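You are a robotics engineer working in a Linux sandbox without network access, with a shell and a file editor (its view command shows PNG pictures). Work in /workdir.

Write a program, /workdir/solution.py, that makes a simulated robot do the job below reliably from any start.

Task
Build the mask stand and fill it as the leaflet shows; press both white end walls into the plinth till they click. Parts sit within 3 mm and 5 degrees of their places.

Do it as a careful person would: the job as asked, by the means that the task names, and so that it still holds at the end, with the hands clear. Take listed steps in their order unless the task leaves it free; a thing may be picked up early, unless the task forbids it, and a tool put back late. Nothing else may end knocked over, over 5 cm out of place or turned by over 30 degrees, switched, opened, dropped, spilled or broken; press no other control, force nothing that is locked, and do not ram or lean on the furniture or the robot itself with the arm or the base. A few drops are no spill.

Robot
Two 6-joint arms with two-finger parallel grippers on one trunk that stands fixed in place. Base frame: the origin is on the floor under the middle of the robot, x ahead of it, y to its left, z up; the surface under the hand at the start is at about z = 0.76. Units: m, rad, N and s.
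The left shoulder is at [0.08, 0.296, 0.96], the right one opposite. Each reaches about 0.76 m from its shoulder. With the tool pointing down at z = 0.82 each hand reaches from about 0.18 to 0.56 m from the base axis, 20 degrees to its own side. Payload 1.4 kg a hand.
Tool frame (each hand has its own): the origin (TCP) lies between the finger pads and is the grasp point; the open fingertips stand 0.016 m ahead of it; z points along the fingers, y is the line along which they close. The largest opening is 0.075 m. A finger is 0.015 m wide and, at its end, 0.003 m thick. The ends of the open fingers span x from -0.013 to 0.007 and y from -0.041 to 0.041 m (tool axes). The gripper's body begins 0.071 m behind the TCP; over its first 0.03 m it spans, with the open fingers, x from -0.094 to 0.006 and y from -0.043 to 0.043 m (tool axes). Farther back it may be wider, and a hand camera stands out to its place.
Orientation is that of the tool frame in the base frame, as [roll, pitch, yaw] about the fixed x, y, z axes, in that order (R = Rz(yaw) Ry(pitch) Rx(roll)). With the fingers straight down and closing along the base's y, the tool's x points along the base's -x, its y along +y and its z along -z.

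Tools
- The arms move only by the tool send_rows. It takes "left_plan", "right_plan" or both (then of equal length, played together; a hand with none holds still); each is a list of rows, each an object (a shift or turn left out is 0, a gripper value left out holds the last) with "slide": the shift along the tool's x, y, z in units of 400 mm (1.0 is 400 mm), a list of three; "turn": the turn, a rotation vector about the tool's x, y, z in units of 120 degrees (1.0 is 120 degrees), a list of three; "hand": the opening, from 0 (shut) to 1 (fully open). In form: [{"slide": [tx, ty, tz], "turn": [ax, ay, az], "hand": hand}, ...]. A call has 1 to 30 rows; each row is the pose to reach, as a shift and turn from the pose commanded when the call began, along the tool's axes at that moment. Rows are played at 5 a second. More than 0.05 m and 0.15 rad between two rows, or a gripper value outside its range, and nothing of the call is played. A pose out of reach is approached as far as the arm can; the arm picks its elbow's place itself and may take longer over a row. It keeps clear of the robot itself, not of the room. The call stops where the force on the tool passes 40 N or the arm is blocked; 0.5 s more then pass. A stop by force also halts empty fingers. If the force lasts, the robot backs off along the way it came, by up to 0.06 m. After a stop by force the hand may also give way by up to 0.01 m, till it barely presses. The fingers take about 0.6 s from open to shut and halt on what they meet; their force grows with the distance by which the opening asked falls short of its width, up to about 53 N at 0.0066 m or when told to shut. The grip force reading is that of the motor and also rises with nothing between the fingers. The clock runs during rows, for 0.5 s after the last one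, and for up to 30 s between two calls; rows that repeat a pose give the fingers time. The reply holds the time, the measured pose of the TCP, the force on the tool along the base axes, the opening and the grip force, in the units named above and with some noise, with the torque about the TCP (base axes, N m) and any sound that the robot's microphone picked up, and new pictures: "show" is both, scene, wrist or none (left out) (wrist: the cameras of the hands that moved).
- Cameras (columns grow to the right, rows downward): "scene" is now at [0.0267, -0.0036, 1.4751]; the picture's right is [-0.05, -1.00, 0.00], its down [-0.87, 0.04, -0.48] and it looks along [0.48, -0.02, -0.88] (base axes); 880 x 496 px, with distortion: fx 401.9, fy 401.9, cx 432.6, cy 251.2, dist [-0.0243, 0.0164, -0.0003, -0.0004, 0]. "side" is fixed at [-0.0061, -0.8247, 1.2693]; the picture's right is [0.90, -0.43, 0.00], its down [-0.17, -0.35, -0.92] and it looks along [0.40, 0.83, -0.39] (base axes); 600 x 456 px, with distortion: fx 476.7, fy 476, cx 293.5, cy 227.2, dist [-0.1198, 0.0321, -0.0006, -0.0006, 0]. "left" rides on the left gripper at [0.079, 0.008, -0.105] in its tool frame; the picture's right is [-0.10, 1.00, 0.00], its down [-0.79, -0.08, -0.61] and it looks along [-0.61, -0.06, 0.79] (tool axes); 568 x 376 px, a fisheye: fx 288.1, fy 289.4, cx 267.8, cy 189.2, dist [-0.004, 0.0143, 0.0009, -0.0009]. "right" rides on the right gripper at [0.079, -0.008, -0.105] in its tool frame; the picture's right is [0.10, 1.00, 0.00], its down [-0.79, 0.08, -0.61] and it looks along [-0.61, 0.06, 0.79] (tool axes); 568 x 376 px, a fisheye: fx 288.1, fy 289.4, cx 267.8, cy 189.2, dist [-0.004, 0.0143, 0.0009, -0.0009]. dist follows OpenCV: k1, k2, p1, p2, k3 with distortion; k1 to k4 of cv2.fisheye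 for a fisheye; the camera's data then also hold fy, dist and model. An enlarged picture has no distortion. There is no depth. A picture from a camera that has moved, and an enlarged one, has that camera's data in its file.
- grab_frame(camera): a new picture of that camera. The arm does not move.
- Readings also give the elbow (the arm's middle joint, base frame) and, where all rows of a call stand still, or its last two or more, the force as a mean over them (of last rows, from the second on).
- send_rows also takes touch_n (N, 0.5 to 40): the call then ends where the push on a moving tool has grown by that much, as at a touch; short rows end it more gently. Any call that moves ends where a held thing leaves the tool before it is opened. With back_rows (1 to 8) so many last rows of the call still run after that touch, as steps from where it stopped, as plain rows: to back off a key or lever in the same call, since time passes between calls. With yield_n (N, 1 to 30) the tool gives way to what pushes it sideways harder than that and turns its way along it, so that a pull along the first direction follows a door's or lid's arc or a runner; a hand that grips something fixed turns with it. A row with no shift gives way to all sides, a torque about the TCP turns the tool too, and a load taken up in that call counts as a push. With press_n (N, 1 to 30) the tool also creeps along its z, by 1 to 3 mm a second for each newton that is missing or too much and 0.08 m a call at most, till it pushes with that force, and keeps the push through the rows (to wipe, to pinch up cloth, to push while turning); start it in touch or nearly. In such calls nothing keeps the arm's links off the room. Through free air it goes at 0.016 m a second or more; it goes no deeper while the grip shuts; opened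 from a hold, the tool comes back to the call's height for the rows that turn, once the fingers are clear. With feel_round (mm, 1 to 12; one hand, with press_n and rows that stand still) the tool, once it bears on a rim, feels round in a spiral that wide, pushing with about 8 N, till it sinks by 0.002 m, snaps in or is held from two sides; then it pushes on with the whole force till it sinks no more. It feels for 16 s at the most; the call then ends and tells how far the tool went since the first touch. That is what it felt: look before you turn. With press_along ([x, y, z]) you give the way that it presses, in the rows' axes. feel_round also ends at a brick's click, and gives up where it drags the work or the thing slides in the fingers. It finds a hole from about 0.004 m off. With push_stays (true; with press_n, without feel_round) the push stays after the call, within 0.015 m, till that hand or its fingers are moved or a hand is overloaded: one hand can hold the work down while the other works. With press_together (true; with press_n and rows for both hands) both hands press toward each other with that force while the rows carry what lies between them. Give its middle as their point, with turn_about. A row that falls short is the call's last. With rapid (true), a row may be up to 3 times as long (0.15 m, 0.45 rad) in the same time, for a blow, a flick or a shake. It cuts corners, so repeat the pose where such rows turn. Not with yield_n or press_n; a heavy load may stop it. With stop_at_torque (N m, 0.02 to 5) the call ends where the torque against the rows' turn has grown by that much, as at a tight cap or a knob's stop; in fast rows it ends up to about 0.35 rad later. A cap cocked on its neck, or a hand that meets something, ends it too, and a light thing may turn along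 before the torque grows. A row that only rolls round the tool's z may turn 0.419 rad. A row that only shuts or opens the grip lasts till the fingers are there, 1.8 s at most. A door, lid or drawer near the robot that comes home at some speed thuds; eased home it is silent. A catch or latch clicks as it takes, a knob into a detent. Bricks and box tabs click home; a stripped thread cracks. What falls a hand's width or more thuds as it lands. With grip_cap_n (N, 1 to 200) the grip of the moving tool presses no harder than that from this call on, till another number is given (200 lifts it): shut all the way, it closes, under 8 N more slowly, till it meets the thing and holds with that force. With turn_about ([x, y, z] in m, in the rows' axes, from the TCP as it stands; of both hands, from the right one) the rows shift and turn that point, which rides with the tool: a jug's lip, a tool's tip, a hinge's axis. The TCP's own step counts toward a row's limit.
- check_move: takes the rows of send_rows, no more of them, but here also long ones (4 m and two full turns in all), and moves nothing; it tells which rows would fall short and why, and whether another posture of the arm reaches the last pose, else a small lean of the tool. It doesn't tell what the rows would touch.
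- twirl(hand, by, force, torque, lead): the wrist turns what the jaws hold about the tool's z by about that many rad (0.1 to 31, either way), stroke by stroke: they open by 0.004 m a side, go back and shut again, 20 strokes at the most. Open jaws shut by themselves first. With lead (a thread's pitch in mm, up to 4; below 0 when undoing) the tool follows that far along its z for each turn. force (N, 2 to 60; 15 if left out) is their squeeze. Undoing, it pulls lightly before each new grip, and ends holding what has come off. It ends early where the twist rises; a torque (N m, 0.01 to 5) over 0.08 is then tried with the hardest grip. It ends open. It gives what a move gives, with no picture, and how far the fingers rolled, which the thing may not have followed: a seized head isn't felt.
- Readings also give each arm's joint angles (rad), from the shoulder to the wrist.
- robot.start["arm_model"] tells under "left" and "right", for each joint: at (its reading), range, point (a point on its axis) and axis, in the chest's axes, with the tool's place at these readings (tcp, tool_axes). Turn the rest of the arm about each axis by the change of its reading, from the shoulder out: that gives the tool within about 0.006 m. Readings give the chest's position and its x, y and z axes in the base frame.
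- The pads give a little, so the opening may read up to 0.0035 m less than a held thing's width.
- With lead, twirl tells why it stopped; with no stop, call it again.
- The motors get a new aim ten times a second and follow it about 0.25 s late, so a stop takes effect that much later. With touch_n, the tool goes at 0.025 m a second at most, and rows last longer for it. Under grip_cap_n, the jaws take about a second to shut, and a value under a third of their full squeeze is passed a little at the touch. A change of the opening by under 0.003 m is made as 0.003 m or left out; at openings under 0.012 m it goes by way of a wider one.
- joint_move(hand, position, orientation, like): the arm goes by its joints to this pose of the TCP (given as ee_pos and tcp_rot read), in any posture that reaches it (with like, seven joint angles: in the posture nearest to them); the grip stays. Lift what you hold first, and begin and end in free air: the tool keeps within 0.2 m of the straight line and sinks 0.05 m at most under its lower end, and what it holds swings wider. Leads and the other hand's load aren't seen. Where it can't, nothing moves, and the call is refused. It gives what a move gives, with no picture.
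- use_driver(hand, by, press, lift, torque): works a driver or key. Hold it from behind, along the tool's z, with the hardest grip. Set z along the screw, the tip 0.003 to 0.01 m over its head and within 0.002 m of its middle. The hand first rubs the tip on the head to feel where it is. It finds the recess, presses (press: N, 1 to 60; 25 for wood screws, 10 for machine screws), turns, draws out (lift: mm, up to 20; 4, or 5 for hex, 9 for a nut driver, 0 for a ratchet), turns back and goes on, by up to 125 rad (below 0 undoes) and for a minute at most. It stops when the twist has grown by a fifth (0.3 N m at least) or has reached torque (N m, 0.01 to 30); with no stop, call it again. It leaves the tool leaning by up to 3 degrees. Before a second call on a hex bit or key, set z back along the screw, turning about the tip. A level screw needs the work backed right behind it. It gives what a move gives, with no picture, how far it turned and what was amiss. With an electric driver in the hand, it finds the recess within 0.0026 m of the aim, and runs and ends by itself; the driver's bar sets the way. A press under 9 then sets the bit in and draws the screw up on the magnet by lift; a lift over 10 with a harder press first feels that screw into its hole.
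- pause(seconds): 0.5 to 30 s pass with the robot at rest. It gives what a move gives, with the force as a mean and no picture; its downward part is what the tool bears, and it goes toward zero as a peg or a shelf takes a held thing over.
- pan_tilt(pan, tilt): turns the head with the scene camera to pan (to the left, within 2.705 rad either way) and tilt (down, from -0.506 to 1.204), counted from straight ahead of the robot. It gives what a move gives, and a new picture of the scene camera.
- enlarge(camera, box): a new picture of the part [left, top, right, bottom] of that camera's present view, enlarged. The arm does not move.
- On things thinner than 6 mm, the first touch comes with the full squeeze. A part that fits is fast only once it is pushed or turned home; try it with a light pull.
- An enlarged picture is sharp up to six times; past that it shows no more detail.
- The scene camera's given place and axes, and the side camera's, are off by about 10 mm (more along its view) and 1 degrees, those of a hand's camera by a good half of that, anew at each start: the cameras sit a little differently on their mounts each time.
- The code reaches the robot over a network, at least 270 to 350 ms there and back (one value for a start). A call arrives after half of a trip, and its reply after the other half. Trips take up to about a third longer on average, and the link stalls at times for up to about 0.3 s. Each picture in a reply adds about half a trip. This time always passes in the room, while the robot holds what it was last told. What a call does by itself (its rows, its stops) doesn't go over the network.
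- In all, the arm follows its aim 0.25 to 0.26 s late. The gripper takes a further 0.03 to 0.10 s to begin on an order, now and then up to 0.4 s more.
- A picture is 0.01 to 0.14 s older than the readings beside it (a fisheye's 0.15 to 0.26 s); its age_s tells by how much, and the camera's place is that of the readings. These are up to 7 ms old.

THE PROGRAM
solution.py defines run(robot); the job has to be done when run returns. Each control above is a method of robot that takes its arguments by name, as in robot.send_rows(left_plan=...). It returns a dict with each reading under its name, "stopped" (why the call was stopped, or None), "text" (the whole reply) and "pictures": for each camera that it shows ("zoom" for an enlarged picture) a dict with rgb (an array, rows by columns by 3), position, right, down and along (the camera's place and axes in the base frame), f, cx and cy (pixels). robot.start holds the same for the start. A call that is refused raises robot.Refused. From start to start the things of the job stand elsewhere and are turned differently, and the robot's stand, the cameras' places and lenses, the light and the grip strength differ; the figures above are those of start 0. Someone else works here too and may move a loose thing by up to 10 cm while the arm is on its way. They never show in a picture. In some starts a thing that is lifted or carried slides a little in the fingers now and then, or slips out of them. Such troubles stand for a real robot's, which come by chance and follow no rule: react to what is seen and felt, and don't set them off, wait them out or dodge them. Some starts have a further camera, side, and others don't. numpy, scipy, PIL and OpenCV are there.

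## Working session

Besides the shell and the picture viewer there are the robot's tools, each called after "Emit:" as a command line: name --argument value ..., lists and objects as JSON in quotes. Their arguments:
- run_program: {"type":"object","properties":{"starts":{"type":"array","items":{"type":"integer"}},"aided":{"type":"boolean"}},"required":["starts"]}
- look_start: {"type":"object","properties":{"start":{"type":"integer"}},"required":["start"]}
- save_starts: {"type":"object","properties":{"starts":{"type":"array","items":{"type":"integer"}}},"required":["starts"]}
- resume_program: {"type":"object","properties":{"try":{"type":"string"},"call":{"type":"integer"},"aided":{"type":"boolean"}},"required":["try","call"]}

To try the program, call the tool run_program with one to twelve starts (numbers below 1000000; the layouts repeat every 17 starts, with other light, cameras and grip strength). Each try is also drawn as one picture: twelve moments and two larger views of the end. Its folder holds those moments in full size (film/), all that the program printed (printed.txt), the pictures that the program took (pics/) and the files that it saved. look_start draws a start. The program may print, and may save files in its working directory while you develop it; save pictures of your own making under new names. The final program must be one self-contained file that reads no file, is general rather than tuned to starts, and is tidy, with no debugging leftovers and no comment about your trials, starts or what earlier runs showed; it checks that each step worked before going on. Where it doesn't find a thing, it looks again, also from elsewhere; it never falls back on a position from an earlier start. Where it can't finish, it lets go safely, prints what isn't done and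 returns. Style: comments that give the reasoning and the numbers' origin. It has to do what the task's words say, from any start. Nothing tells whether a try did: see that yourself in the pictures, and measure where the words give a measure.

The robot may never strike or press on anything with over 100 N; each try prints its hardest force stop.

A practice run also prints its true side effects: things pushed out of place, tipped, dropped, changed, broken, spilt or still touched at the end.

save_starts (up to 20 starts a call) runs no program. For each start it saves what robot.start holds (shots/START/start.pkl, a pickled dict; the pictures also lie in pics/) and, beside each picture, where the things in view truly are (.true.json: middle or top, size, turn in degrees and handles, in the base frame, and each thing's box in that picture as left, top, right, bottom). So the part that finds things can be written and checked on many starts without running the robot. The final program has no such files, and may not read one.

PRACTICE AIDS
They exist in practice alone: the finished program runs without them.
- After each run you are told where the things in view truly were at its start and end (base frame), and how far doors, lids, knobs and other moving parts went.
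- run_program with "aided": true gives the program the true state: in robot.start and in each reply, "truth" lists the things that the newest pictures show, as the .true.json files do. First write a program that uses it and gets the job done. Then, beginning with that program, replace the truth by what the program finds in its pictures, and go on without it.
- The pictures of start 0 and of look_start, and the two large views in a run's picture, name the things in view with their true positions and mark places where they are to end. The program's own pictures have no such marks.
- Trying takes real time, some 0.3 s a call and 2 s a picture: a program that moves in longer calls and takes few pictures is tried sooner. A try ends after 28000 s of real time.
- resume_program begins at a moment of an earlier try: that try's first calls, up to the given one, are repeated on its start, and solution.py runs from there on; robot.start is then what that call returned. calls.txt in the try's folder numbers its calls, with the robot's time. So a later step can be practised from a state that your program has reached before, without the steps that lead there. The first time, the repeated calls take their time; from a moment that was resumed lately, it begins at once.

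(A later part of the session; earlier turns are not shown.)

```bash
cd /workdir; cat src/55_search.py
```

```text
# --------------------------------------------------------------- searching

# Colours are log(red / green), log(blue / green) and log(green) of a lit face,
# less those of the grey board; that takes out the camera's cast and exposure.
# Each thing has one for its broad faces and one for the rest.
WHITE = [(0.01, -0.02, 0.6)] * 2
TINTS = {"board": [(0, 0, 0)] * 2, "plinth": [(0.19, -0.38, 0.35)] * 2,
         "blue panel": [(-0.05, 0.42, -0.45)] * 2,
         "orange panel": [(0.49, -0.41, 0)] * 2,
         "green panel": [(-0.42, -0.22, 0.1)] * 2,
         "blue bundle": [(-0.16, 0.06, 0.5), (-0.03, -0.02, 0.5)],
         "yellow bundle": [(0.08, -0.48, 0.5), (0.03, -0.16, 0.55)]}


class Search:
    """Finds one thing anywhere in a view. Random resting poses are scored by
    the edges and colours that they explain and the known things don't, and
    the best are varied till they are close enough for a Fit."""

    BINS = 8  # directions of edges

    def __init__(self, view, thing, known, board):
        self.view, self.thing, self.shape = view, thing, thing.shape
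        self.board = board.T
        self.eye = view.camera.T[:3, 3]
        self.pixel = (TABLE_Z - self.eye[2]) / self.rays([view.size / 2])[0, 2] / view.f
        # The scene camera's error shows the more, the larger the thing is.
        self.blurs = (np.repeat([7, 5, 3.5, 2.2, 1.4], 2) * MM
                      * max(1, self.shape.size.max() / 0.3))
        self.weigh_colours([t for t in known if t is not board])
        self.weigh_edges(known)
        self.sample_shape()

    def rays(self, pixels):
        flat = (pixels - self.view.centre) / self.view.f
        return np.c_[flat, np.ones(len(flat))] @ self.view.camera.T[:3, :3].T

    def depth_of(self, sets):
        """How far the nearest of some boxes is at each pixel."""
        width, height = self.view.size // 4
        pixels = np.indices((width, height)).T.reshape(-1, 2) * 4 + 1.5
        share = Boxes.join(sets).crossed(self.eye + 2 * self.rays(pixels), self.eye)
        depth = np.where(share > 0, 2 * (1 - share), np.inf).reshape(height, width)
        return cv2.resize(depth, self.view.size, interpolation=cv2.INTER_NEAREST)

    def hue_fit(self, tint, slack=0.08, burnt=False):
        """Shade and glare wash a hue out, but hardly change it otherwise.
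        Channels that are burnt out may be as bright as the tint calls for."""
        strength, way = np.linalg.norm(tint[:2]), unit(np.add(tint[:2], 1e-6))
        off = np.insert(self.colours[..., :2] - tint[:2], 1, 0, axis=2)
        off = np.where(burnt, off.max(2, keepdims=True), off)
        miss = (off[..., ::2] - off[..., 1:2]) @ np.c_[way, way[::-1] * [1, -1]]
        miss /= slack + strength * np.array([0.25, 0.08])
        return np.exp(-0.5 * np.sum(miss ** 2, 2) ** 2)

    def weigh_colours(self, solids):
        rgb = cv2.GaussianBlur(self.view.rgb, (0, 0), 1.2)
        log = np.log(rgb + 4)
        self.colours = (log - log[..., 1:2] * [1, 0, 1])[..., [0, 2, 1]]
        self.depth = self.depth_of([self.view.blockers] + [
            Boxes.riding(t.T, t.shape.hull) for t in solids])
        self.taken = np.isfinite(self.depth)
        grey = (self.hue_fit((0, 0), 0.15) > 0.5) & ~self.taken
        if self.board is None:
            self.colours[..., 2] = 0
        else:
            on_board = self.depth_of([Boxes.riding(self.board, BOARD.hull)])
            grey &= np.isfinite(on_board)
            self.depth = np.minimum(self.depth, on_board)
        if grey.any():
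            self.colours -= np.median(self.colours[grey], 0)
        if self.board is not None:
            self.taken |= (self.hue_fit((0, 0)) > 0.5) & (abs(self.colours[..., 2]) < 0.3)
        self.tints = np.array(TINTS.get(self.thing.name, WHITE))
        burnt = rgb > 240
        if self.thing.name in TINTS:  # what is all burnt out passes only for white
            burnt &= rgb.min(2, keepdims=True) < 230
        self.hues = np.array([self.hue_fit(tint, burnt=burnt) for tint in self.tints])

    def weigh_edges(self, known):
        """For each blur and direction, the log odds that a pixel lies on a
        thing's edge: one is found there 8 times in 10, against the rate at
        which such edges lie about in that part of the picture."""
        gx, gy = self.view.slopes
        level = 8 * (1.2 + self.view.grain)
        found = cv2.Canny(np.int16(8 * gx), np.int16(8 * gy), level, 2 * level,
                          L2gradient=True)
        explained = np.zeros_like(found)
        for thing in known:
            marks = Marks(self.view, thing, [(t.shape, t.T) for t in known])
            for pixel, run in zip(marks.pixels, marks.normals[:, ::-1] * [5, -5]):
                cv2.line(explained, np.int32(pixel - run), np.int32(pixel + run), 1, 4)
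        found[explained > 0] = 0
        doubled = np.arctan2(2 * np.sum(gx * gy, 2), np.sum(gx * gx - gy * gy, 2))
        odds = {blur: [] for blur in self.blurs}
        for k in range(self.BINS):
            along = abs(wrapped(doubled - 2 * np.pi * k / self.BINS)) < 5 / self.BINS
            far = self.pixel * cv2.distanceTransform(
                np.uint8(~along | (found == 0)), cv2.DIST_L2, 3)
            for blur, maps in odds.items():
                hit = np.exp(-0.5 * np.minimum(far / blur, 9) ** 2)
                usual = np.clip(cv2.blur(hit, (61, 61)), 0.15, 0.8)
                maps.append(hit * np.log(0.8 / usual)
                            + (1 - hit) * (1 - explained) * np.log(0.3 / (1.1 - usual)))
        self.edge_odds = {blur: np.float32(maps) for blur, maps in odds.items()}

    def sample_shape(self):
        """About 110 points on the edges and 80 on the faces."""
        shape = self.shape
        self.stride = max(len(shape.rank) * shape.SPACING / 110, 8 * MM)
        self.edge = np.flatnonzero(shape.convex
                                   & (shape.rank < shape.SPACING / self.stride))
        areas = np.prod(shape.size) / shape.size
        axes = np.repeat([0, 1, 2], np.ceil(80 * areas / areas.sum()).astype(int))
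        steps = np.arange(len(axes))
        self.normals = np.eye(3)[axes] * (-1) ** steps[:, None]
        even = np.outer(steps // 2, [0.8192, 0.671, 0.5497]) % 1 - 0.5
        self.spots = shape.size * np.where(self.normals, self.normals / 2, 0.9 * even)
        self.patch = min(2 * areas.sum() / len(axes), 500 * MM ** 2)
        self.kinds = np.minimum(axes, 1)

    def poses(self, guesses):
        """Turns and middles for guesses of x, y, yaw, pitch and roll (about
        the thing's length). Each is let down till it rests."""
        R = Rotation.from_euler("ZXY", guesses[:, 2:]).as_matrix()
        middles = np.c_[guesses[:, :2], np.zeros(len(R))]
        points = self.edge_points(R, middles)
        floor = TABLE_Z
        if self.board is not None:
            local = apply(inverse(self.board), points)
            over = (abs(local[..., :2]) < BOARD.high[:2] - MM).all(2)
            floor = floor + over * BOARD_THICK * MM
        middles[:, 2] = (floor - points[..., 2]).max(1)
        return R, middles

    def edge_points(self, R, middles):
        local = self.shape.points[self.edge] - self.shape.middle
        return local @ R.transpose(0, 2, 1) + middles[:, None]

    def read(self, points):
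        """The pixels of points, exact and whole, and whether they show."""
        pixels, depth = self.view.project(points)
        seen = self.view.holds(pixels)
        col, row = np.moveaxis(np.int32(pixels * seen[..., None] + 0.5), -1, 0)
        return pixels, row, col, seen & (depth < self.depth[row, col] + 4 * MM)

    def score(self, R, middles, blur):
        """The log odds of each pose, where 10 mm of edge or 200 square
        millimetres of face count as one look; and the share of its faces that
        has the right colour."""
        shape, edge, turned = self.shape, self.edge, R.transpose(0, 2, 1)
        toward = unit(((self.eye - middles)[:, None] @ R)[:, 0])
        points = self.edge_points(R, middles)
        pixels, row, col, seen = self.read(points)
        run = self.view.project(points + MM * shape.along[edge] @ turned)[0] - pixels
        way = np.arctan2(run[..., 0], -run[..., 1]) * self.BINS / np.pi
        odds = self.edge_odds[blur][np.int32(way.round()) % self.BINS, row, col]
        a, b = toward @ shape.face_a[edge].T, toward @ shape.face_b[edge].T
        seen &= np.maximum(a, b) > 0.05
        # An edge between two visible faces of one colour often fails to show.
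        odds = np.where(np.minimum(a, b) > 0.05, np.maximum(odds, -0.3), odds)
        length = np.sqrt(1.001 - (toward @ shape.along[edge].T) ** 2) * self.stride
        total = np.sum(odds * seen * length, 1) / (10 * MM)
        total[points[..., 0].min(1) < TABLE_EDGE] = -np.inf
        if self.board is not None:
            # What has its middle beside the board hardly stays clear of the table.
            beside = (abs(apply(inverse(self.board), middles)) > BOARD.high)[:, :2].any(1)
            total -= 15 * (beside & (points[..., 2].min(1) > TABLE_Z + 3 * MM))
        # Wood grain can pass for a part that lies flat, and few of them do.
        total -= 15 * (R[:, 2, 2] < 0.8)
        _, row, col, seen = self.read(self.spots @ turned + middles[:, None])
        # A face that is turned from the ceiling's light is darker.
        dark = self.tints[self.kinds, 2] - self.colours[row, col, 2]
        fit = self.hues[self.kinds, row, col] * (dark > -0.45) * (
            dark < 1.05 - 0.7 * R[:, 2] @ self.normals.T)
        area = np.maximum(toward @ self.normals.T, 0) * self.patch * seen
        odds = fit * ~self.taken[row, col] - 0.7 * (1 - fit)
        return (total + np.sum(odds * area, 1) / (200 * MM ** 2),
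                np.sum(fit * area, 1) / (area.sum(1) + 1e-9))

    def scores(self, guesses, blur):
        return np.concatenate([self.score(*self.poses(some), blur)[0] for some
                               in np.array_split(guesses, len(guesses) // 1000 + 1)])

    def first_guesses(self, rolls, near, rng, count=100000):
        """Put middles where the picture has the thing's colour; if `near`
        is given, no farther than so much from that thing's outline."""
        size = self.shape.size
        width = int(np.median(size) / self.pixel / 2) + 1
        chance = cv2.blur(self.hues[0] * ~self.taken, (width, width)).ravel().clip(1e-4)
        picks = rng.choice(len(chance), count, p=chance / chance.sum())
        rays = self.rays(np.stack(np.divmod(picks, self.view.size[0])[::-1], 1))
        roll = rng.choice(rolls, count)
        drop = BOARD_Z + (size[2] * np.cos(roll) + size[0] * np.sin(roll)) / 2 - self.eye[2]
        middles = self.eye + rays * (drop / np.minimum(rays[:, 2], -0.01))[:, None]
        keep = (middles[:, 0] > TABLE_EDGE) & (np.linalg.norm(middles[:, :2], axis=1) < 1)
        if near:
            thing, far = near
            beyond = abs(apply(inverse(thing.T), middles)) - thing.shape.high
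            keep &= beyond[:, :2].max(1) < far
        yaw = rng.uniform(-np.pi, np.pi, count)
        return np.c_[middles[:, :2], yaw, 0 * yaw, roll][keep][:20000]

    def candidates(self, rolls, near, rng):
        """The few best poses for a thing that rests at one of these rolls.
        With more than one, it may also be propped up askew."""
        rolls, tumbles = np.array(rolls), len(rolls) > 1
        guesses = self.first_guesses(rolls, near, rng)
        if not len(guesses):
            return []
        scores = self.scores(guesses, self.blurs[0])
        for blur, keep in zip(self.blurs, np.geomspace(300, 30, 10).astype(int)):
            kept = guesses[np.argsort(-scores)[:keep]]
            spread = blur * np.array([1.3, 1.3, 2 / self.shape.size[1],
                                      8 * tumbles, 25 * tumbles])
            varied = kept[:, None] + rng.normal(0, spread, (len(kept), 20, 5))
            varied[:, 0] = kept
            # Some are laid flat again, and one has its top and foot swapped.
            flat = rolls[abs(kept[:, 4:] - rolls).argmin(1), None]
            varied[:, 1:8, 3], varied[:, 1:8, 4] = 0, flat
            varied[:, 8] = np.where(flat > 1, kept * [1, 1, 1, -1, -1]
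                                    + [0, 0, np.pi, 0, np.pi], kept)
            tried = self.scores(varied.reshape(-1, 5), blur).reshape(len(kept), -1)
            tried -= 4 * (varied[..., 3] != 0)  # few things rest askew
            guesses, scores = varied[np.arange(len(kept)), tried.argmax(1)], tried.max(1)
        best = []
        for R, middle in zip(*self.poses(guesses[np.argsort(-scores)])):
            T = pose(R, middle) @ at(*-self.shape.middle)
            T = T @ HALF_TURN if T[0, 0] < 0 and T[2, 2] > 0.95 else T
            if not any(alike(T, other) for other in best):
                best.append(T)
        return best[:4]

    def judge(self, T):
        T = T[None] @ at(*self.shape.middle)
        return [value[0] for value in self.score(T[:, :3, :3], T[:, :3, 3], self.blurs[-1])]


def alike(A, B):
    """Whether two poses are nearly the same, one maybe turned end for end."""
    return any((np.array(apart(A, C)) < (20 * MM, 15 * DEG)).all()
               for C in (B, B @ HALF_TURN))
```

```bash
cd /workdir; cat src/87_fingertips.py
```

```text
# --------------------------------------------- working with the fingertips

# The shut fingers in the tool's frame: they stand 2 mm further out than open
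# ones, and are 5 mm thick together at their end and a third more for each
# millimetre behind it.
SHUT_FINGERS = np.vstack([FINGER_SIDE + 2 * MM * Z + np.outer(
    side * (2.5 * MM + (16 * MM - FINGER_SIDE[:, 2]) / 6), Y) for side in (-1, 1)])
TIP = np.array([1.5, 0, 18]) * MM
HARDEST_PRESS = 37  # N as the arm reads it; the robot stops at 40


def shows(fit, thing, share=0.5):
    count, found = fit.support(thing)
    return count >= 25 and found >= share


def touching(turns, spot, normal, among=True):
    """Poses of the hand, so turned, that have their fingertips over a spot and
    just touch the plane through it. Only some points of the fingers may count."""
    heights = (SHUT_FINGERS - TIP) @ turns[:, :3, :3].transpose(0, 2, 1) @ normal
    hands = turns.copy()
    hands[:, :3, 3] = (spot - turns[:, :3, :3] @ TIP
                       - np.outer(np.where(among, heights, 0).min(1), normal))
    return hands


def choose_finger(bench, wall):
    """The free arm that can best press on a wall, and its hand's pose. Off the
    middle it takes up to twice the force, so the notch is the best place."""
    ways = []
    for y, z, along, yaws in ((0, 120, 8, (0, 180)), (-28, 130, 15, range(0, 360, 45)),
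                              (28, 130, 15, range(0, 360, 45))):
        leans = np.array(list(product(along * np.arange(-2, 3), range(-45, 46, 15), yaws)))
        hands = wall.T @ touching(np.array([spin(X, a) @ spin(Y, b) @ spin(Z, c) @ DOWN
                                            for a, b, c in leans * DEG]),
                                  np.array([0, y, z]) * MM, Z)
        for arm in (arm for arm in bench.arms if not arm.load):
            obstacles = bench.obstacles(arm, [wall], parked=True)
            # The farther out an arm has to reach, the softer it is.
            costs = (abs(y) / 10 + (leans[:, 0] / 1.5 / along) ** 2 + (leans[:, 1] / 25) ** 2
                     + np.linalg.norm(wall.T[:2, 3] - arm.chain.shoulder[:2]) / 0.05 + sum(
                         awkwardness(arm, at(z=z) @ hands, 0, obstacles) for z in (0.002, 0.03)))
            ways += [(cost, arm, hand) for cost, hand in zip(costs, hands) if cost < np.inf]
    if not ways:
        raise Trouble(f"no hand can press on the {wall.name}")
    return min(ways, key=lambda way: way[0])[1:]


def press_down(bench, arm, most):
    """Press straight down, 4 N harder each time, till a click is heard or the
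    hand reads the most that is allowed. Returns the force that was reached."""
    rest, (turns, give) = arm.q + arm.sag, arm.bend(-Z, apply(arm.hand, TIP))
    heard = len(bench.robot.sounds)
    # What the aim leads by, in newtons; up to a third of that is lost on the way.
    lead, felt, longest = 0, 0, min(1.5 * most, 0.19 / np.linalg.norm(give))
    while felt < most - 1.5 and lead < longest and "snap" not in bench.robot.sounds[heard:]:
        more = 4 if lead else 12
        if (lead + more) * turns[1] > 0.19:
            # A shoulder that trails by more counts as blocked, and is stopped
            # half a second later. If a click is owing, the rest comes at once.
            if bench.robot.latched == 2:
                break
            more = np.inf
        more = min(more, most - felt, longest - lead + 0.1)
        try:
            arm.play(rest + np.outer(lead + more * np.array([0.5, 1, 1, 1, 1]), turns))
        except Trouble:
            arm.regain()
            lead, felt = 0, felt + 0.8 * more
            break
        lead, felt = lead + more, np.linalg.norm(arm.reply[arm.side + "_contact_force"])
        print("push", arm.side, round(lead), round(felt))
    arm.play(rest + np.outer(np.linspace(lead, 0, 5)[1:], turns))
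    return felt


def press_on(bench, wall, most):
    """Press on a wall with shut fingers. Returns the force that was reached."""
    if wall.T is None:
        raise Trouble("the plinth is not to be seen")
    arm, hand = choose_finger(bench, wall)
    spot = inverse(wall.T) @ hand
    bench.park(bench.other(arm))
    bench.travel(arm, at(z=0.025) @ hand, 0)
    bench.look(arm, [bench.plinth, wall], np.vstack([wall.corners, bench.plinth.corners]))
    # The fingers settle 6 mm over the wall's top, and creep down from there.
    hover = at(z=wall.shape.high[2] + 0.006 - apply(spot, TIP)[2]) @ wall.T @ spot
    for allowed in (0.7, 1.0, 1.3):
        arm.glide(hover, 0.005)
        if np.linalg.norm(gap(hover, arm.hand)[:2]) < allowed * MM:
            break
    arm.creep(arm.joints(line(arm.hand, at(z=-0.003) @ wall.T @ spot, 0.002, 0.01)))
    print("touch", arm.side, apply(spot, TIP) / MM, spot[:3, 2], gap(wall.T @ spot, arm.hand)[:3] / MM)
    resting = arm.hand
    force = press_down(bench, arm, most)
    arm.creep(arm.joints(line(resting, at(z=0.025) @ resting, 0.005, 0.01)))
    print("again", wall.name, arm.side[0], force)
    return force


def click_walls(bench, anyway=False):
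    """See to it that both walls have clicked and stay so.

    A nudge at a wall's top can spring its catch. That is heard but can't be
    seen, so after a pop both walls are in doubt. A wall is cleared by a click;
    or, as a click may go unheard, by staying silent under a much harder press
    than it took at first.
    """
    robot, doubtful = bench.robot, bench.walls
    if robot.latched == 2 and not anyway:
        return
    # While one hand is full, the other may be too far off to succeed.
    for attempt in range(2 if any(arm.load for arm in bench.arms) else 6):
        for wall in doubtful:
            robot.sounds.clear()
            ample, force = min(wall.click_force + 8, HARDEST_PRESS - 4), 0
            try:
                force = press_on(bench, wall, HARDEST_PRESS if attempt else ample + 3)
            except Trouble as trouble:
                print("trouble", trouble)
                with suppress(Trouble):
                    survey(bench)
            if "snap" in robot.sounds and wall.click_force == np.inf:
                wall.click_force = force or HARDEST_PRESS
            if "pop" in robot.sounds:
                doubtful = bench.walls
            firm = attempt and force > ample and wall.click_force < np.inf
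            if robot.sounds[-1] == "snap" if robot.sounds else firm:
                doubtful = [other for other in doubtful if other is not wall]
            if robot.latched == 2 and (attempt or not anyway):
                return
        if robot.latched == 2 or not doubtful:
            robot.latched = 2
            return
    raise Trouble("the walls don't both click")


def lying(bench, part):
    """The board's far edge, the pose of a lying bundle as seen from there,
    and the two lower corners of its foot, the nearer one first. Top and foot
    are alike, so the side towards the board is taken for the foot."""
    edge, middle = bench.board.T @ at(BOARD.high[0]), at(*part.shape.middle)
    T = max((inverse(edge) @ part.T @ middle @ flip @ inverse(middle)
             for flip in [at()] + [spin(axis, np.pi) for axis in (X, Y, Z)]),
            key=lambda T: T[0, 2] - T[2, 0] + T[0, 0] + T[2, 2])
    part.T = edge @ T
    corners = apply(T, part.shape.high * [[1, -1, 0], [1, 1, 0]])
    return edge, T, corners[np.argsort(corners[:, 0])]


# A stroke of the fingers: the spot on a bundle's side where they bear and that
# side's normal, the poses that the bundle goes through, and the force in each.
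Stroke = namedtuple("Stroke", "spot normal poses forces")
CLAMP = 4  # N, several times its weight, keeps a bundle between edge and fingers


def shove(bench, part):
    """The stroke that lays a bundle square to the board's far edge and just
    beyond it. Where the leaflet leaves no room, it goes sideways instead."""
    edge, T, corners = lying(bench, part)
    long, yaw = part.shape.high[1], heading(T[:3, 1]) - 90 * DEG
    # A bar that is pushed near one end turns about the far third of its length.
    pivot = np.array([0.3, 0.7]) @ corners
    ahead = max(0.008 - pivot[0], 0)
    goal = at(ahead) @ turned_about(pivot, Z, -yaw) @ T
    lever = long ** 2 / 3 * yaw / max(goal[0, 3] - T[0, 3], MM)
    spot, normal = np.clip(lever, 0.02 - long, long - 0.02) * Y, -Z
    leaflet = bench.leaflet
    if leaflet.T is not None and Boxes.riding(edge @ goal, part.shape.bounds).clearance(
            Boxes.riding(leaflet.T, LEAFLET.bounds))[0] < 0.003:
        sheet, own = (apply(inverse(edge), thing.corners)[:, 1] for thing in (leaflet, part))
        side = np.copysign(1, own.mean() - sheet.mean())  # the leaflet's nearer end
        far = min((side * sheet).max() + 0.012 - (side * own).min(), 0.09)
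        goal = T @ at(y=side * far)
        spot, normal = part.shape.middle - side * long * Y, -side * Y
    poses = edge @ np.array([T] + line(T, goal, 0.003, 0.03))
    return Stroke(spot, normal, poses, np.zeros((len(poses), 3)))


def tip_up(bench, part):
    """The stroke that draws a bundle's foot square against the board's edge
    and tips it over that, to 75 degrees at first."""
    edge, T, corners = lying(bench, part)
    rise, yaw = np.arcsin(T[2, 2]), heading(T[:3, 1]) - 90 * DEG
    slide = max(corners[0, 0] - BOARD_THICK * MM * np.tan(rise), 0)
    poses = [T] + line(T, at(-slide) @ T, 0.003, 1)
    poses += [turned_about(corners[0] - slide * X, Z, -angle) @ poses[-1]
              for angle in np.linspace(0, yaw, int(abs(yaw) / 0.02) + 2)[1:]]
    tipping = [spin(Y, -angle) @ poses[-1] for angle in np.linspace(0, 75 * DEG - rise, 30)]
    sizes = CLAMP * np.r_[np.zeros(len(poses)), np.linspace(0, 1, 5), np.ones(30)]
    poses = np.array(poses + tipping[:1] * 5 + tipping)
    spot = part.shape.high[2] * Z - MM * X
    towards = -unit((poses @ at(*spot))[:, :3, 3] * [1, 0, 1]) @ edge[:3, :3].T
    return Stroke(spot, Z, edge @ poses, sizes[:, None] * towards)


def next_stroke(bench, part):
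    _, T, corners = lying(bench, part)
    print("lying", corners.ravel() / MM, T[:3, 2])
    on_board = corners[0, 0] < 0 and corners[0, 2] > -BOARD_THICK * MM / 2
    return shove if on_board or abs(T[0, 1]) > np.sin(16 * DEG) else tip_up


def stroking(part, stroke, T, turns):
    """The poses of the hand, so turned, while the bundle is in a pose."""
    turns = inverse(T) @ turns
    beside = ((SHUT_FINGERS - TIP) @ turns[:, 0, :3].T).T + stroke.spot[0] > part.shape.low[0]
    return T @ touching(turns, stroke.spot, stroke.normal, beside)


def choose_stroker(bench, part, stroke):
    """The arm for a stroke, and how its hand is turned throughout. It has to
    lean forward to reach, but the less its fingers overhang the better. They
    may brush the leaflet, which is light enough to give way."""
    found, first = [], stroke.poses[0]
    body = np.vstack([HAND_BODY, HAND_CAMERA])
    for arm in bench.arms:
        bearing = heading(first[:3, 3] - arm.chain.shoulder)
        turns = np.array([spin(Z, bearing + swing * DEG) @ spin(Y, -tilt * DEG)
                          @ spin(Z, yaw * DEG) @ DOWN for swing, tilt, yaw in product(
                              range(-40, 41, 20), range(0, 61, 5), range(-90, 91, 30))])
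        obstacles = bench.obstacles(arm, [part], parked=True)
        firm = bench.obstacles(arm, [part, bench.leaflet], parked=True)
        hands = stroking(part, stroke, first, turns)
        overhang = ((inverse(first) @ hands @ at(*TIP))[:, :3, 3] - stroke.spot) @ stroke.normal
        costs = (overhang / 0.007) ** 2 + awkwardness(arm, at(z=0.03) @ hands, 0, obstacles)
        for T in stroke.poses[np.linspace(0, len(stroke.poses) - 1, 5).astype(int)]:
            can = np.isfinite(costs)
            if can.any():
                hands = stroking(part, stroke, T, turns[can])
                room = Boxes.riding(hands, body).clearance(Boxes.riding(T, part.shape.bounds))
                costs[can] += np.where(room > 0.006, (
                    awkwardness(arm, hands, 0, firm, -MM, 0.02)
                    + awkwardness(arm, hands, 0, obstacles, -0.012, 0.02)) / 4, np.inf)
        found.append((costs.min(), arm, turns[costs.argmin()]))
    cost, arm, turn = min(found, key=lambda way: way[0])
    print("stroker", arm.side, "%.1f" % cost, turn[:3, 2], turn[:3, 0])
    if cost == np.inf:
        raise Trouble(f"no hand can get at the lying {part.name}")
    return arm, turn[None]


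def size_up(bench, arm, part):
    """Fit a bundle that is being tipped, and may be ten degrees off. Its foot
    bears on the board's edge, so it can only turn about that and slide on it."""
    views = [bench.hand_view(arm), bench.head_view(part.corners, 30)]
    hand = Prior(arm.camera, arm.camera.T, 2, 0.5)
    for deg, tries in ((7, 300), (2, 60)):
        T = lying(bench, part)[1]
        x, _, z = apply(inverse(T), T[1, 3] * Y)
        part.T = part.T @ at(z=z)
        fit = Fit(views, bench.things, bench.things, [part, arm.camera],
                  [hand, Prior(part, part.T, (2, 2, 0.3), (0.3, deg, 1), about=at(x))], tries)
    print("sized", "%d %.2f" % fit.support(part))
    return shows(fit, part, 0.65)


def set_upright(bench, arm, part, aim):
    """Go on tipping by sight, from the joints' present aim. The bundle will
    stand up to 13 mm over the edge. It falls back from 4 degrees outward, and
    also on the rebound from 1 degree inward; so it is left a degree short."""
    for _ in range(5):
        if not size_up(bench, arm, part):
            return
        edge, T, corners = lying(bench, part)
        short = np.arctan2(T[0, 2], T[2, 2]) - DEG
        tip = apply(inverse(edge) @ arm.hand, TIP)
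        print("short", round(short / DEG, 1), corners.ravel() / MM, apply(inverse(T), tip) / MM)
        if not 1.5 * DEG < abs(short) < 45 * DEG:
            return
        short *= 0.85  # it goes easier towards the end
        turns = [spin(Y, -angle) for angle in np.linspace(0, short, int(abs(short) / 0.03) + 3)]
        q = arm.joints([shifted(arm.hand, edge[:3, :3] @ (apply(R, tip) - tip)) for R in turns])
        arm.creep(aim + q - q[0], aim)
        aim, part.T = aim + q[-1] - q[0], edge @ turns[-1] @ T


def make_stroke(bench, part):
    kind = next_stroke(bench, part)
    arm, turn = choose_stroker(bench, part, kind(bench, part))

    def ready():
        """The stroke as things now stand, and a pose 4 mm short of its start."""
        stroke = kind(bench, part)
        start = stroking(part, stroke, part.T, turn)[0]
        return stroke, shifted(start, 0.004 * part.T[:3, :3] @ stroke.normal)

    bench.park(bench.other(arm))
    bench.travel(arm, way_out(arm, ready()[1], 0, bench.obstacles(arm), 0.045), 0)
    if not shows(bench.look(arm, [part], part.corners), part):
        raise Trouble(f"the {part.name} is not where it was")
    if next_stroke(bench, part) is not kind:
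        return
    stroke, start = ready()
    for allowed in (1.5, 2, 3):
        arm.glide(start, 0.005)
        print("start", gap(start, arm.hand)[:3] / MM)
        if apart(arm.hand, start)[0] < allowed * MM:
            break
    hands = np.vstack([stroking(part, stroke, T, turn) for T in stroke.poses])
    q = arm.joints(hands) + arm.bend(stroke.forces, apply(arm.hand, TIP))[0]
    arm.creep(q)
    print("end", gap(hands[-1], arm.hand)[:3] / MM)
    part.T = stroke.poses[-1]
    # Fingers that have slipped off have sprung away by their lead.
    if kind is tip_up and apart(hands[-1], arm.hand)[0] < 0.018:
        set_upright(bench, arm, part, q[-1])
    clear = shifted(arm.hand, 0.01 * part.T[:3, :3] @ stroke.normal)
    arm.creep(arm.joints([arm.hand] * 2 + line(arm.hand, clear, 0.001, 1)))
    arm.creep(arm.joints(line(clear, way_out(arm, clear, 0, bench.obstacles(arm), 0.035), 0.005, 1)))
    part.T = None
    survey(bench)
    identify(bench, bench.leaflet, bench.head_view())


def stand_up(bench, part):
    """A bundle that lies flat is too big for the fingers. It is stood up
    against the 10 mm step at the board's far edge."""
    for _ in range(6):
        if part.T is not None and part.T[2, 2] < 0.7:
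            make_stroke(bench, part)
    if part.T is None or part.T[2, 2] < 0.7:
        raise Trouble(f"the {part.name} does not stand up")
```

```bash
cd /workdir; cat src/70_bench.py src/99_run.py
```

```text
# --------------------------------------------------------------- the bench

class Part(Body):
    """A thing on the table. A part of the stand has a place in the plinth's
    frame, and may go in either way round. It clears the stand at `entry`
    above that place, and meets its close fit at `mouth` (millimetres)."""

    click_force = np.inf  # what it took to click a wall home
    origin = None         # where it was taken from
    drop = 0.0            # how far above its place it is to be let go

    def __init__(self, name, shape, place=None, entry=0, either_way=False, mouth=None):
        super().__init__(name, shape)
        self.place, self.either_way = place, either_way
        self.entry, self.mouth = entry * MM, (mouth or entry) * MM

    @property
    def corners(self):
        ends = np.array(np.meshgrid(*self.shape.bounds.T)).reshape(3, -1).T
        return apply(self.T, ends)


def upright(T, z):
    """The pose stood up straight at a height, facing the same way."""
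    return at(*T[:2, 3], z) @ spin(Z, heading(T[:3, 1]) - 90 * DEG)


class Bench:
    """What is known of the things on the table, and the means to look."""

    HAND_BOX = [120, 0, 420, 200]  # the fingers and all that lies ahead of them
    WIDE_BOX = [70, 0, 470, 265]

    def __init__(self, robot):
        self.robot = Listener(robot)
        self.arms = self.left, self.right = [Arm(self.robot, side)
                                             for side in ("left", "right")]
        self.rng = np.random.default_rng(0)
        self.lens = robot.start["pictures"]["scene"]
        self.head = Body("scene camera", T=camera_pose(self.lens))
        self.board, self.blocks = Part("board", BOARD), Part("blocks", BLOCKS)
        self.leaflet = Part("leaflet", LEAFLET)
        self.leaflet.landmark = False  # its model is rough, and it may get nudged
        self.plinth = Part("plinth", PLINTH)
        self.blocks.carrier, self.blocks.local = self.board, at()
        top = PLINTH_TOP * MM
        self.walls = [Part(f"{side} wall", WALL,
                           at(0, y * MM, SLOT_FLOOR * MM) @ spin(Z, 90 * DEG), 14, True)
                      for side, y in (("left", SLOT_Y), ("right", -SLOT_Y))]
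        # The middle grooves begin at the floor of the rail's notch.
        self.panels = [Part(f"{colour} panel", PANELS[colour], at(x * MM, 0, top), 116,
                            mouth=116 if x else 106)
                       for colour, x in (("blue", GROOVE_X), ("orange", 0),
                                         ("green", -GROOVE_X))]
        self.bundles = [Part(f"{colour} bundle", BUNDLES[colour], at(x * MM, 0, top),
                             entry, True)
                        for colour, x, entry in (("yellow", -GROOVE_X / 2, 62),
                                                 ("blue", GROOVE_X / 2, 116))]
        self.rail = Part("header rail", RAIL, at(z=117 * MM), 21, True, 11)
        self.steps = self.walls, self.panels, self.bundles, [self.rail]
        self.parts = sum(self.steps, [])

    @property
    def things(self):
        every = [self.board, self.blocks, self.plinth, self.leaflet] + self.parts
        return [thing for thing in every if thing.T is not None]

    def other(self, arm):
        return self.left if arm is self.right else self.right

    def holder(self, part):
        return next((arm for arm in self.arms if arm.load is part), None)

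    def on_plinth(self, part):
        """Whether a part's middle is known to be over the plinth."""
        if self.plinth.T is None or part.T is None:
            return False
        middle = apply(inverse(self.plinth.T) @ part.T, part.shape.middle)
        return bool((abs(middle[:2]) < PLINTH.high[:2]).all())

    def obstacles(self, arm, but=(), parked=False):
        """All that an arm has to keep clear of; the other arm as well, unless
        that is going to be parked."""
        sets = [Boxes.riding(thing.T, thing.shape.hull) for thing in self.things
                if thing is not arm.load and thing not in but]
        sets.append(Boxes.riding(at(), FIXTURES))
        # Whatever is piled up beside the board is taken to be 160 mm high on
        # its left and 40 mm on its right.
        if self.board.T is not None:
            sets.append(Boxes.riding(self.board.T, corners_of(
                [(-250, 500, 430, 900, -10, 150), (100, 500, -900, -370, -10, 20)])))
        other = self.other(arm)
        if not parked:
            sets.append(other.boxes(other.hand, other.opening))
        return Boxes.join(sets)

    def travel(self, arm, goal, opening=None):
        """Take the hand to a pose by a clear way."""
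        # In free air, the hand rests within 20 mm and 3 degrees of its orders.
        if arm.adrift or (np.array(apart(arm.order, arm.read)) > (0.035, 6 * DEG)).any():
            arm.regain()
        arm.leftover = np.zeros(6)
        route = Route(arm, self.other(arm), goal, self.obstacles(arm),
                      max(arm.opening, opening or 0))
        arm.follow(route.rows(0.03 if arm.load else 0.045), opening=opening)

    def park(self, arm):
        """Put the arm out of the way and out of the scene camera's view."""
        side = 1 if arm is self.left else -1
        height, tilt = (1.1, 35) if arm.load else (1.03, 15)
        home = (at(0.27, side * 0.47, height) @ spin(Z, side * 35 * DEG)
                @ spin(Y, -tilt * DEG) @ DOWN)
        if apart(arm.hand, home)[0] > 0.05:
            self.travel(arm, home)

    def park_both(self):
        """An arm that the other one hems in gets a second turn."""
        with suppress(Trouble):
            self.park(self.left)
        self.park(self.right)
        self.park(self.left)

    def hand_view(self, arm, box=HAND_BOX):
        reply = self.robot.call("enlarge", camera=arm.side, box=box)
        arm.camera.T = arm.hand @ arm.mount
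        view = View(reply["pictures"]["zoom"], arm.camera)
        other = self.other(arm)
        view.blockers = Boxes.join([
            Boxes.riding(arm.hand, np.vstack([finger_boxes(arm.opening), HAND_BODY])),
            other.boxes(other.hand, other.opening)])
        return view

    def head_view(self, points=None, margin=12):
        """The scene camera's picture, enlarged to fit some points if given."""
        lens = self.lens
        size = np.array(lens["rgb"].shape[1::-1])
        middle = half = size / 2
        if points is not None:
            local = apply(inverse(self.head.T), points)
            rays = local[:, :2] / local[:, 2:]
            rays *= 1 + lens["dist"][0] * np.sum(rays ** 2, 1, keepdims=True)
            pixels = lens["f"] * rays + [lens["cx"], lens["cy"]]
            span = np.ptp(pixels, axis=0) + 2 * margin
            half = size * np.clip(max(span / size), 1 / 6, 1) / 2
            middle = np.clip((pixels.max(0) + pixels.min(0)) / 2, half, size - half)
        box = np.r_[middle - half, middle + half].round().astype(int).tolist()
        reply = self.robot.call("enlarge", camera="scene", box=box)
        view = View(reply["pictures"]["zoom"], self.head)
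        view.blockers = Boxes.join([a.boxes(a.hand, a.opening) for a in self.arms])
        return view

    def board_view(self):
        """The board with a rim round it, a wide one on the far side."""
        return self.head_view(apply(self.board.T, [
            (x, y, z) for x, z in ((-0.19, 0), (0.3, 0.1)) for y in (-0.38, 0.38)]))

    def stand_view(self, part):
        return self.head_view(np.vstack([part.corners, self.plinth.corners]))

    def aim_head(self, view, doubt):
        """Fit the scene camera, which may be off by 10 mm and a degree, and
        with it all known things; these stay on the level they rest on."""
        free = [t for t in self.things if not t.carrier]
        for doubt, tries in ((doubt, 200), (0.2, 30)):
            priors = [self.prior(thing, 7 * doubt) for thing in free]
            fit = Fit([view], self.things, self.things, free + [self.head],
                      priors + [Prior(self.head, self.head.T, 10 * doubt, doubt)], tries)
        return fit

    def calibrate_mount(self, arm, view):
        """Find where the camera sits on the hand, from the open fingers. It
        may be 15 mm off its given place, and 25 mm along its view. The best
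        find so far is kept; a true one matches over 80 % of the outline."""
        view.camera, view.blockers = Body("camera"), None
        camera, fingers = view.camera, Body("fingers", FINGERS, np.eye(4))
        for offset in product((-9, 0, 9), (-9, 0, 9), range(-21, 22, 7)):
            camera.T = arm.given_mount @ at(*np.array(offset) * MM)
            Fit([view], [fingers], [], [camera], [Prior(camera, camera.T, 3, 0.6)], 30)
            share = Fit([view], [fingers], [], [camera],
                        [Prior(camera, arm.given_mount, (6, 6, 10), 0.6)], 0).support()[1]
            if share > arm.mount_match:
                arm.mount_match, arm.mount = share, camera.T
        return arm.mount_match > 0.8

    def locate_hand(self, arm, view):
        """Fit the hand's camera to the things whose poses are known."""
        known = [thing for thing in self.things if thing is not arm.load]
        guess, best = arm.camera.T, (-1, 0, None)
        mm, deg = arm.calibration.doubt(arm.q)
        for attempt, widen in enumerate((1.3, 3, 2, 2)):
            arm.camera.T = guess if attempt < 2 else best[2]
            Fit([view], known, self.things, [arm.camera],
                [Prior(arm.camera, arm.camera.T, widen * mm, widen * deg)],
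                200 if attempt or deg > 1 else 40)
            fit = Fit([view], known, self.things, [arm.camera],
                      [Prior(arm.camera, arm.camera.T, 2, 0.5)], 16)
            count, share = fit.support()
            if share > best[0] + 0.03 * attempt:
                best = share, count, arm.camera.T
            # True fits find three quarters of their edges or more.
            if best[0] > 0.72 or count < 80:
                break
        share, count, arm.camera.T = best
        return share > 0.4 and count > 80

    def prior(self, thing, loose=1):
        """Where a thing should be now, given where it was last seen."""
        T, slide = thing.T, 2 * loose
        if thing.carrier is self.plinth:
            return Prior(thing, thing.local, 1, 0.7, anchor=self.plinth)
        if thing in (self.plinth, self.board):
            return Prior(thing, upright(T, BOARD_Z), (slide, slide, 0.1), (0.03, 0.03, 1))
        for floor in (BOARD_Z, TABLE_Z, BOARD_Z + PLINTH_TOP * MM):
            if T[2, 2] > 0.997 and abs(T[2, 3] - floor) < 4 * MM:
                return Prior(thing, upright(T, floor), (slide, slide, 0.3), (0.2, 0.8, 1))
        corners = thing.corners
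        lowest = corners[corners[:, 2] < corners[:, 2].min() + 3 * MM]
        low = lowest.mean(0)
        for floor in (BOARD_Z, TABLE_Z):
            if abs(low[2] - floor) < 4 * MM:
                # A thing that is propped up may be so at any angle.
                return Prior(thing, at(z=floor - low[2]) @ T, (slide, slide, 0.5),
                             1.5 if len(lowest) > 2 else 5, about=inverse(T) @ at(*low))
        return Prior(thing, T, slide, 1.5)

    def load_prior(self, arm, loose, slide):
        """The pads fix a held part's plane; within that plane it can slide."""
        across = abs(arm.grip[:3, 1]) > 0.7
        return Prior(arm.load, inverse(arm.camera.T) @ arm.load.T,
                     np.where(across, 0.7 * loose, slide),
                     np.where(across, slide, 0.5 * loose), arm.camera, at(*arm.grip[:3, 3]))

    def follow_load(self, arm, views, loose):
        """Look for the held part ever further from where it was in the
        fingers. A farther find has to match clearly better."""
        held = arm.camera.T @ inverse(arm.grip @ arm.mount)
        best = -1, held
        for slide in (2, 5, 10, 10):
            arm.load.T = held if slide < 10 else best[1]
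            share = Fit(views, [arm.load], self.things, [arm.load],
                        [self.load_prior(arm, loose, slide)], 15 * slide).support()[1]
            if share > best[0] + 0.05:
                best = share, arm.load.T
        arm.load.T = best[1]

    def look(self, arm, focus=(), overhead=None, loose=1):
        """Look with the hand's camera, and with the scene camera at the
        points given; update the hand, its load and the things in focus."""
        views = [self.hand_view(arm)]
        if not self.locate_hand(arm, views[0]):
            arm.camera.T = arm.hand @ arm.mount
        free = [arm.camera] + list(focus)
        priors = [Prior(arm.camera, arm.camera.T, 2, 0.5)]
        priors += [self.prior(thing) for thing in focus]
        if overhead is not None:
            views.append(self.head_view(overhead))
            free.append(self.head)
            priors.append(Prior(self.head, self.head.T, 0.5, 0.05))
        if arm.load:
            self.follow_load(arm, views, loose)
            free.append(arm.load)
            priors.append(self.load_prior(arm, 1, 2))
        fit = Fit(views, self.things, self.things, free, priors)
        arm.saw_hand_at(arm.camera.T @ inverse(arm.mount), fit.support()[1] > 0.5)
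        if arm.load:
            arm.grip = inverse(arm.load.T) @ arm.hand
        return fit


# ------------------------------------------------------------------ the job

ATTEMPTS = 6  # for each part


def recover(bench, arm):
    """After a mishap: note if the load has left the hand, and free the fingers."""
    arm.note(bench.robot.call("pause", seconds=1.0))
    if arm.adrift:
        arm.regain()
    if arm.load and not arm.holds():
        arm.load.T, arm.load = None, None
    if not arm.load:
        arm.set_opening(min(arm.opening + 0.012, arm.WIDEST))
    elif bench.plinth.T is not None:
        lift_clear(bench, arm)


def attempt(bench, action, *arguments):
    """Try an action. If it goes wrong, make both arms safe and tell why."""
    try:
        action(bench, *arguments)
    except Trouble as trouble:
        print("trouble", trouble)
        for arm in bench.arms:
            with suppress(Trouble):
                recover(bench, arm)
        return trouble
    return None


def build(bench):
    get_ready(bench)
    # Lying bundles are stood up first, while there are no walls yet to knock.
    attempt(bench, survey)
    for part in bench.bundles:
        attempt(bench, stand_up, part)
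    for step in bench.steps:
        failures = Counter()

        def urgency(part):
            """Within a step the order is free. A difficult part waits its
            turn, unless it is in a hand or left in the others' way."""
            return not bench.holder(part), failures[part] - 3 * bench.on_plinth(part)

        while todo := [part for part in step if not part.carrier]:
            part = min(todo, key=urgency)
            if trouble := attempt(bench, install, part, failures[part]):
                failures[part] += 1
                if step is not bench.walls:
                    attempt(bench, click_walls)
                if failures[part] == ATTEMPTS:
                    raise trouble
        # A catch that is sprung later on gets more tries after each step. In
        # case a pop went unheard, both walls get one more press at the end.
        trouble = attempt(bench, click_walls, step is bench.steps[-1])
        if trouble and any(wall.click_force == np.inf for wall in bench.walls):
            raise trouble


def run(robot):
    bench = Bench(robot)
    try:
        build(bench)
    except Trouble as trouble:
        print(f"Not finished: {trouble}.")
    for arm in bench.arms:
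        with suppress(Trouble):
            if arm.load:
                bench.travel(arm, at(z=0.025) @ arm.load.origin @ arm.grip)
                set_down(bench, arm)
    with suppress(Trouble):
        bench.park_both()
    for part in bench.parts:
        if not part.carrier:
            print(f"Not done: the {part.name} is not in its place.")
    if bench.robot.latched < 2:
        print("Not done: not both walls were heard to click and stay so.")
```

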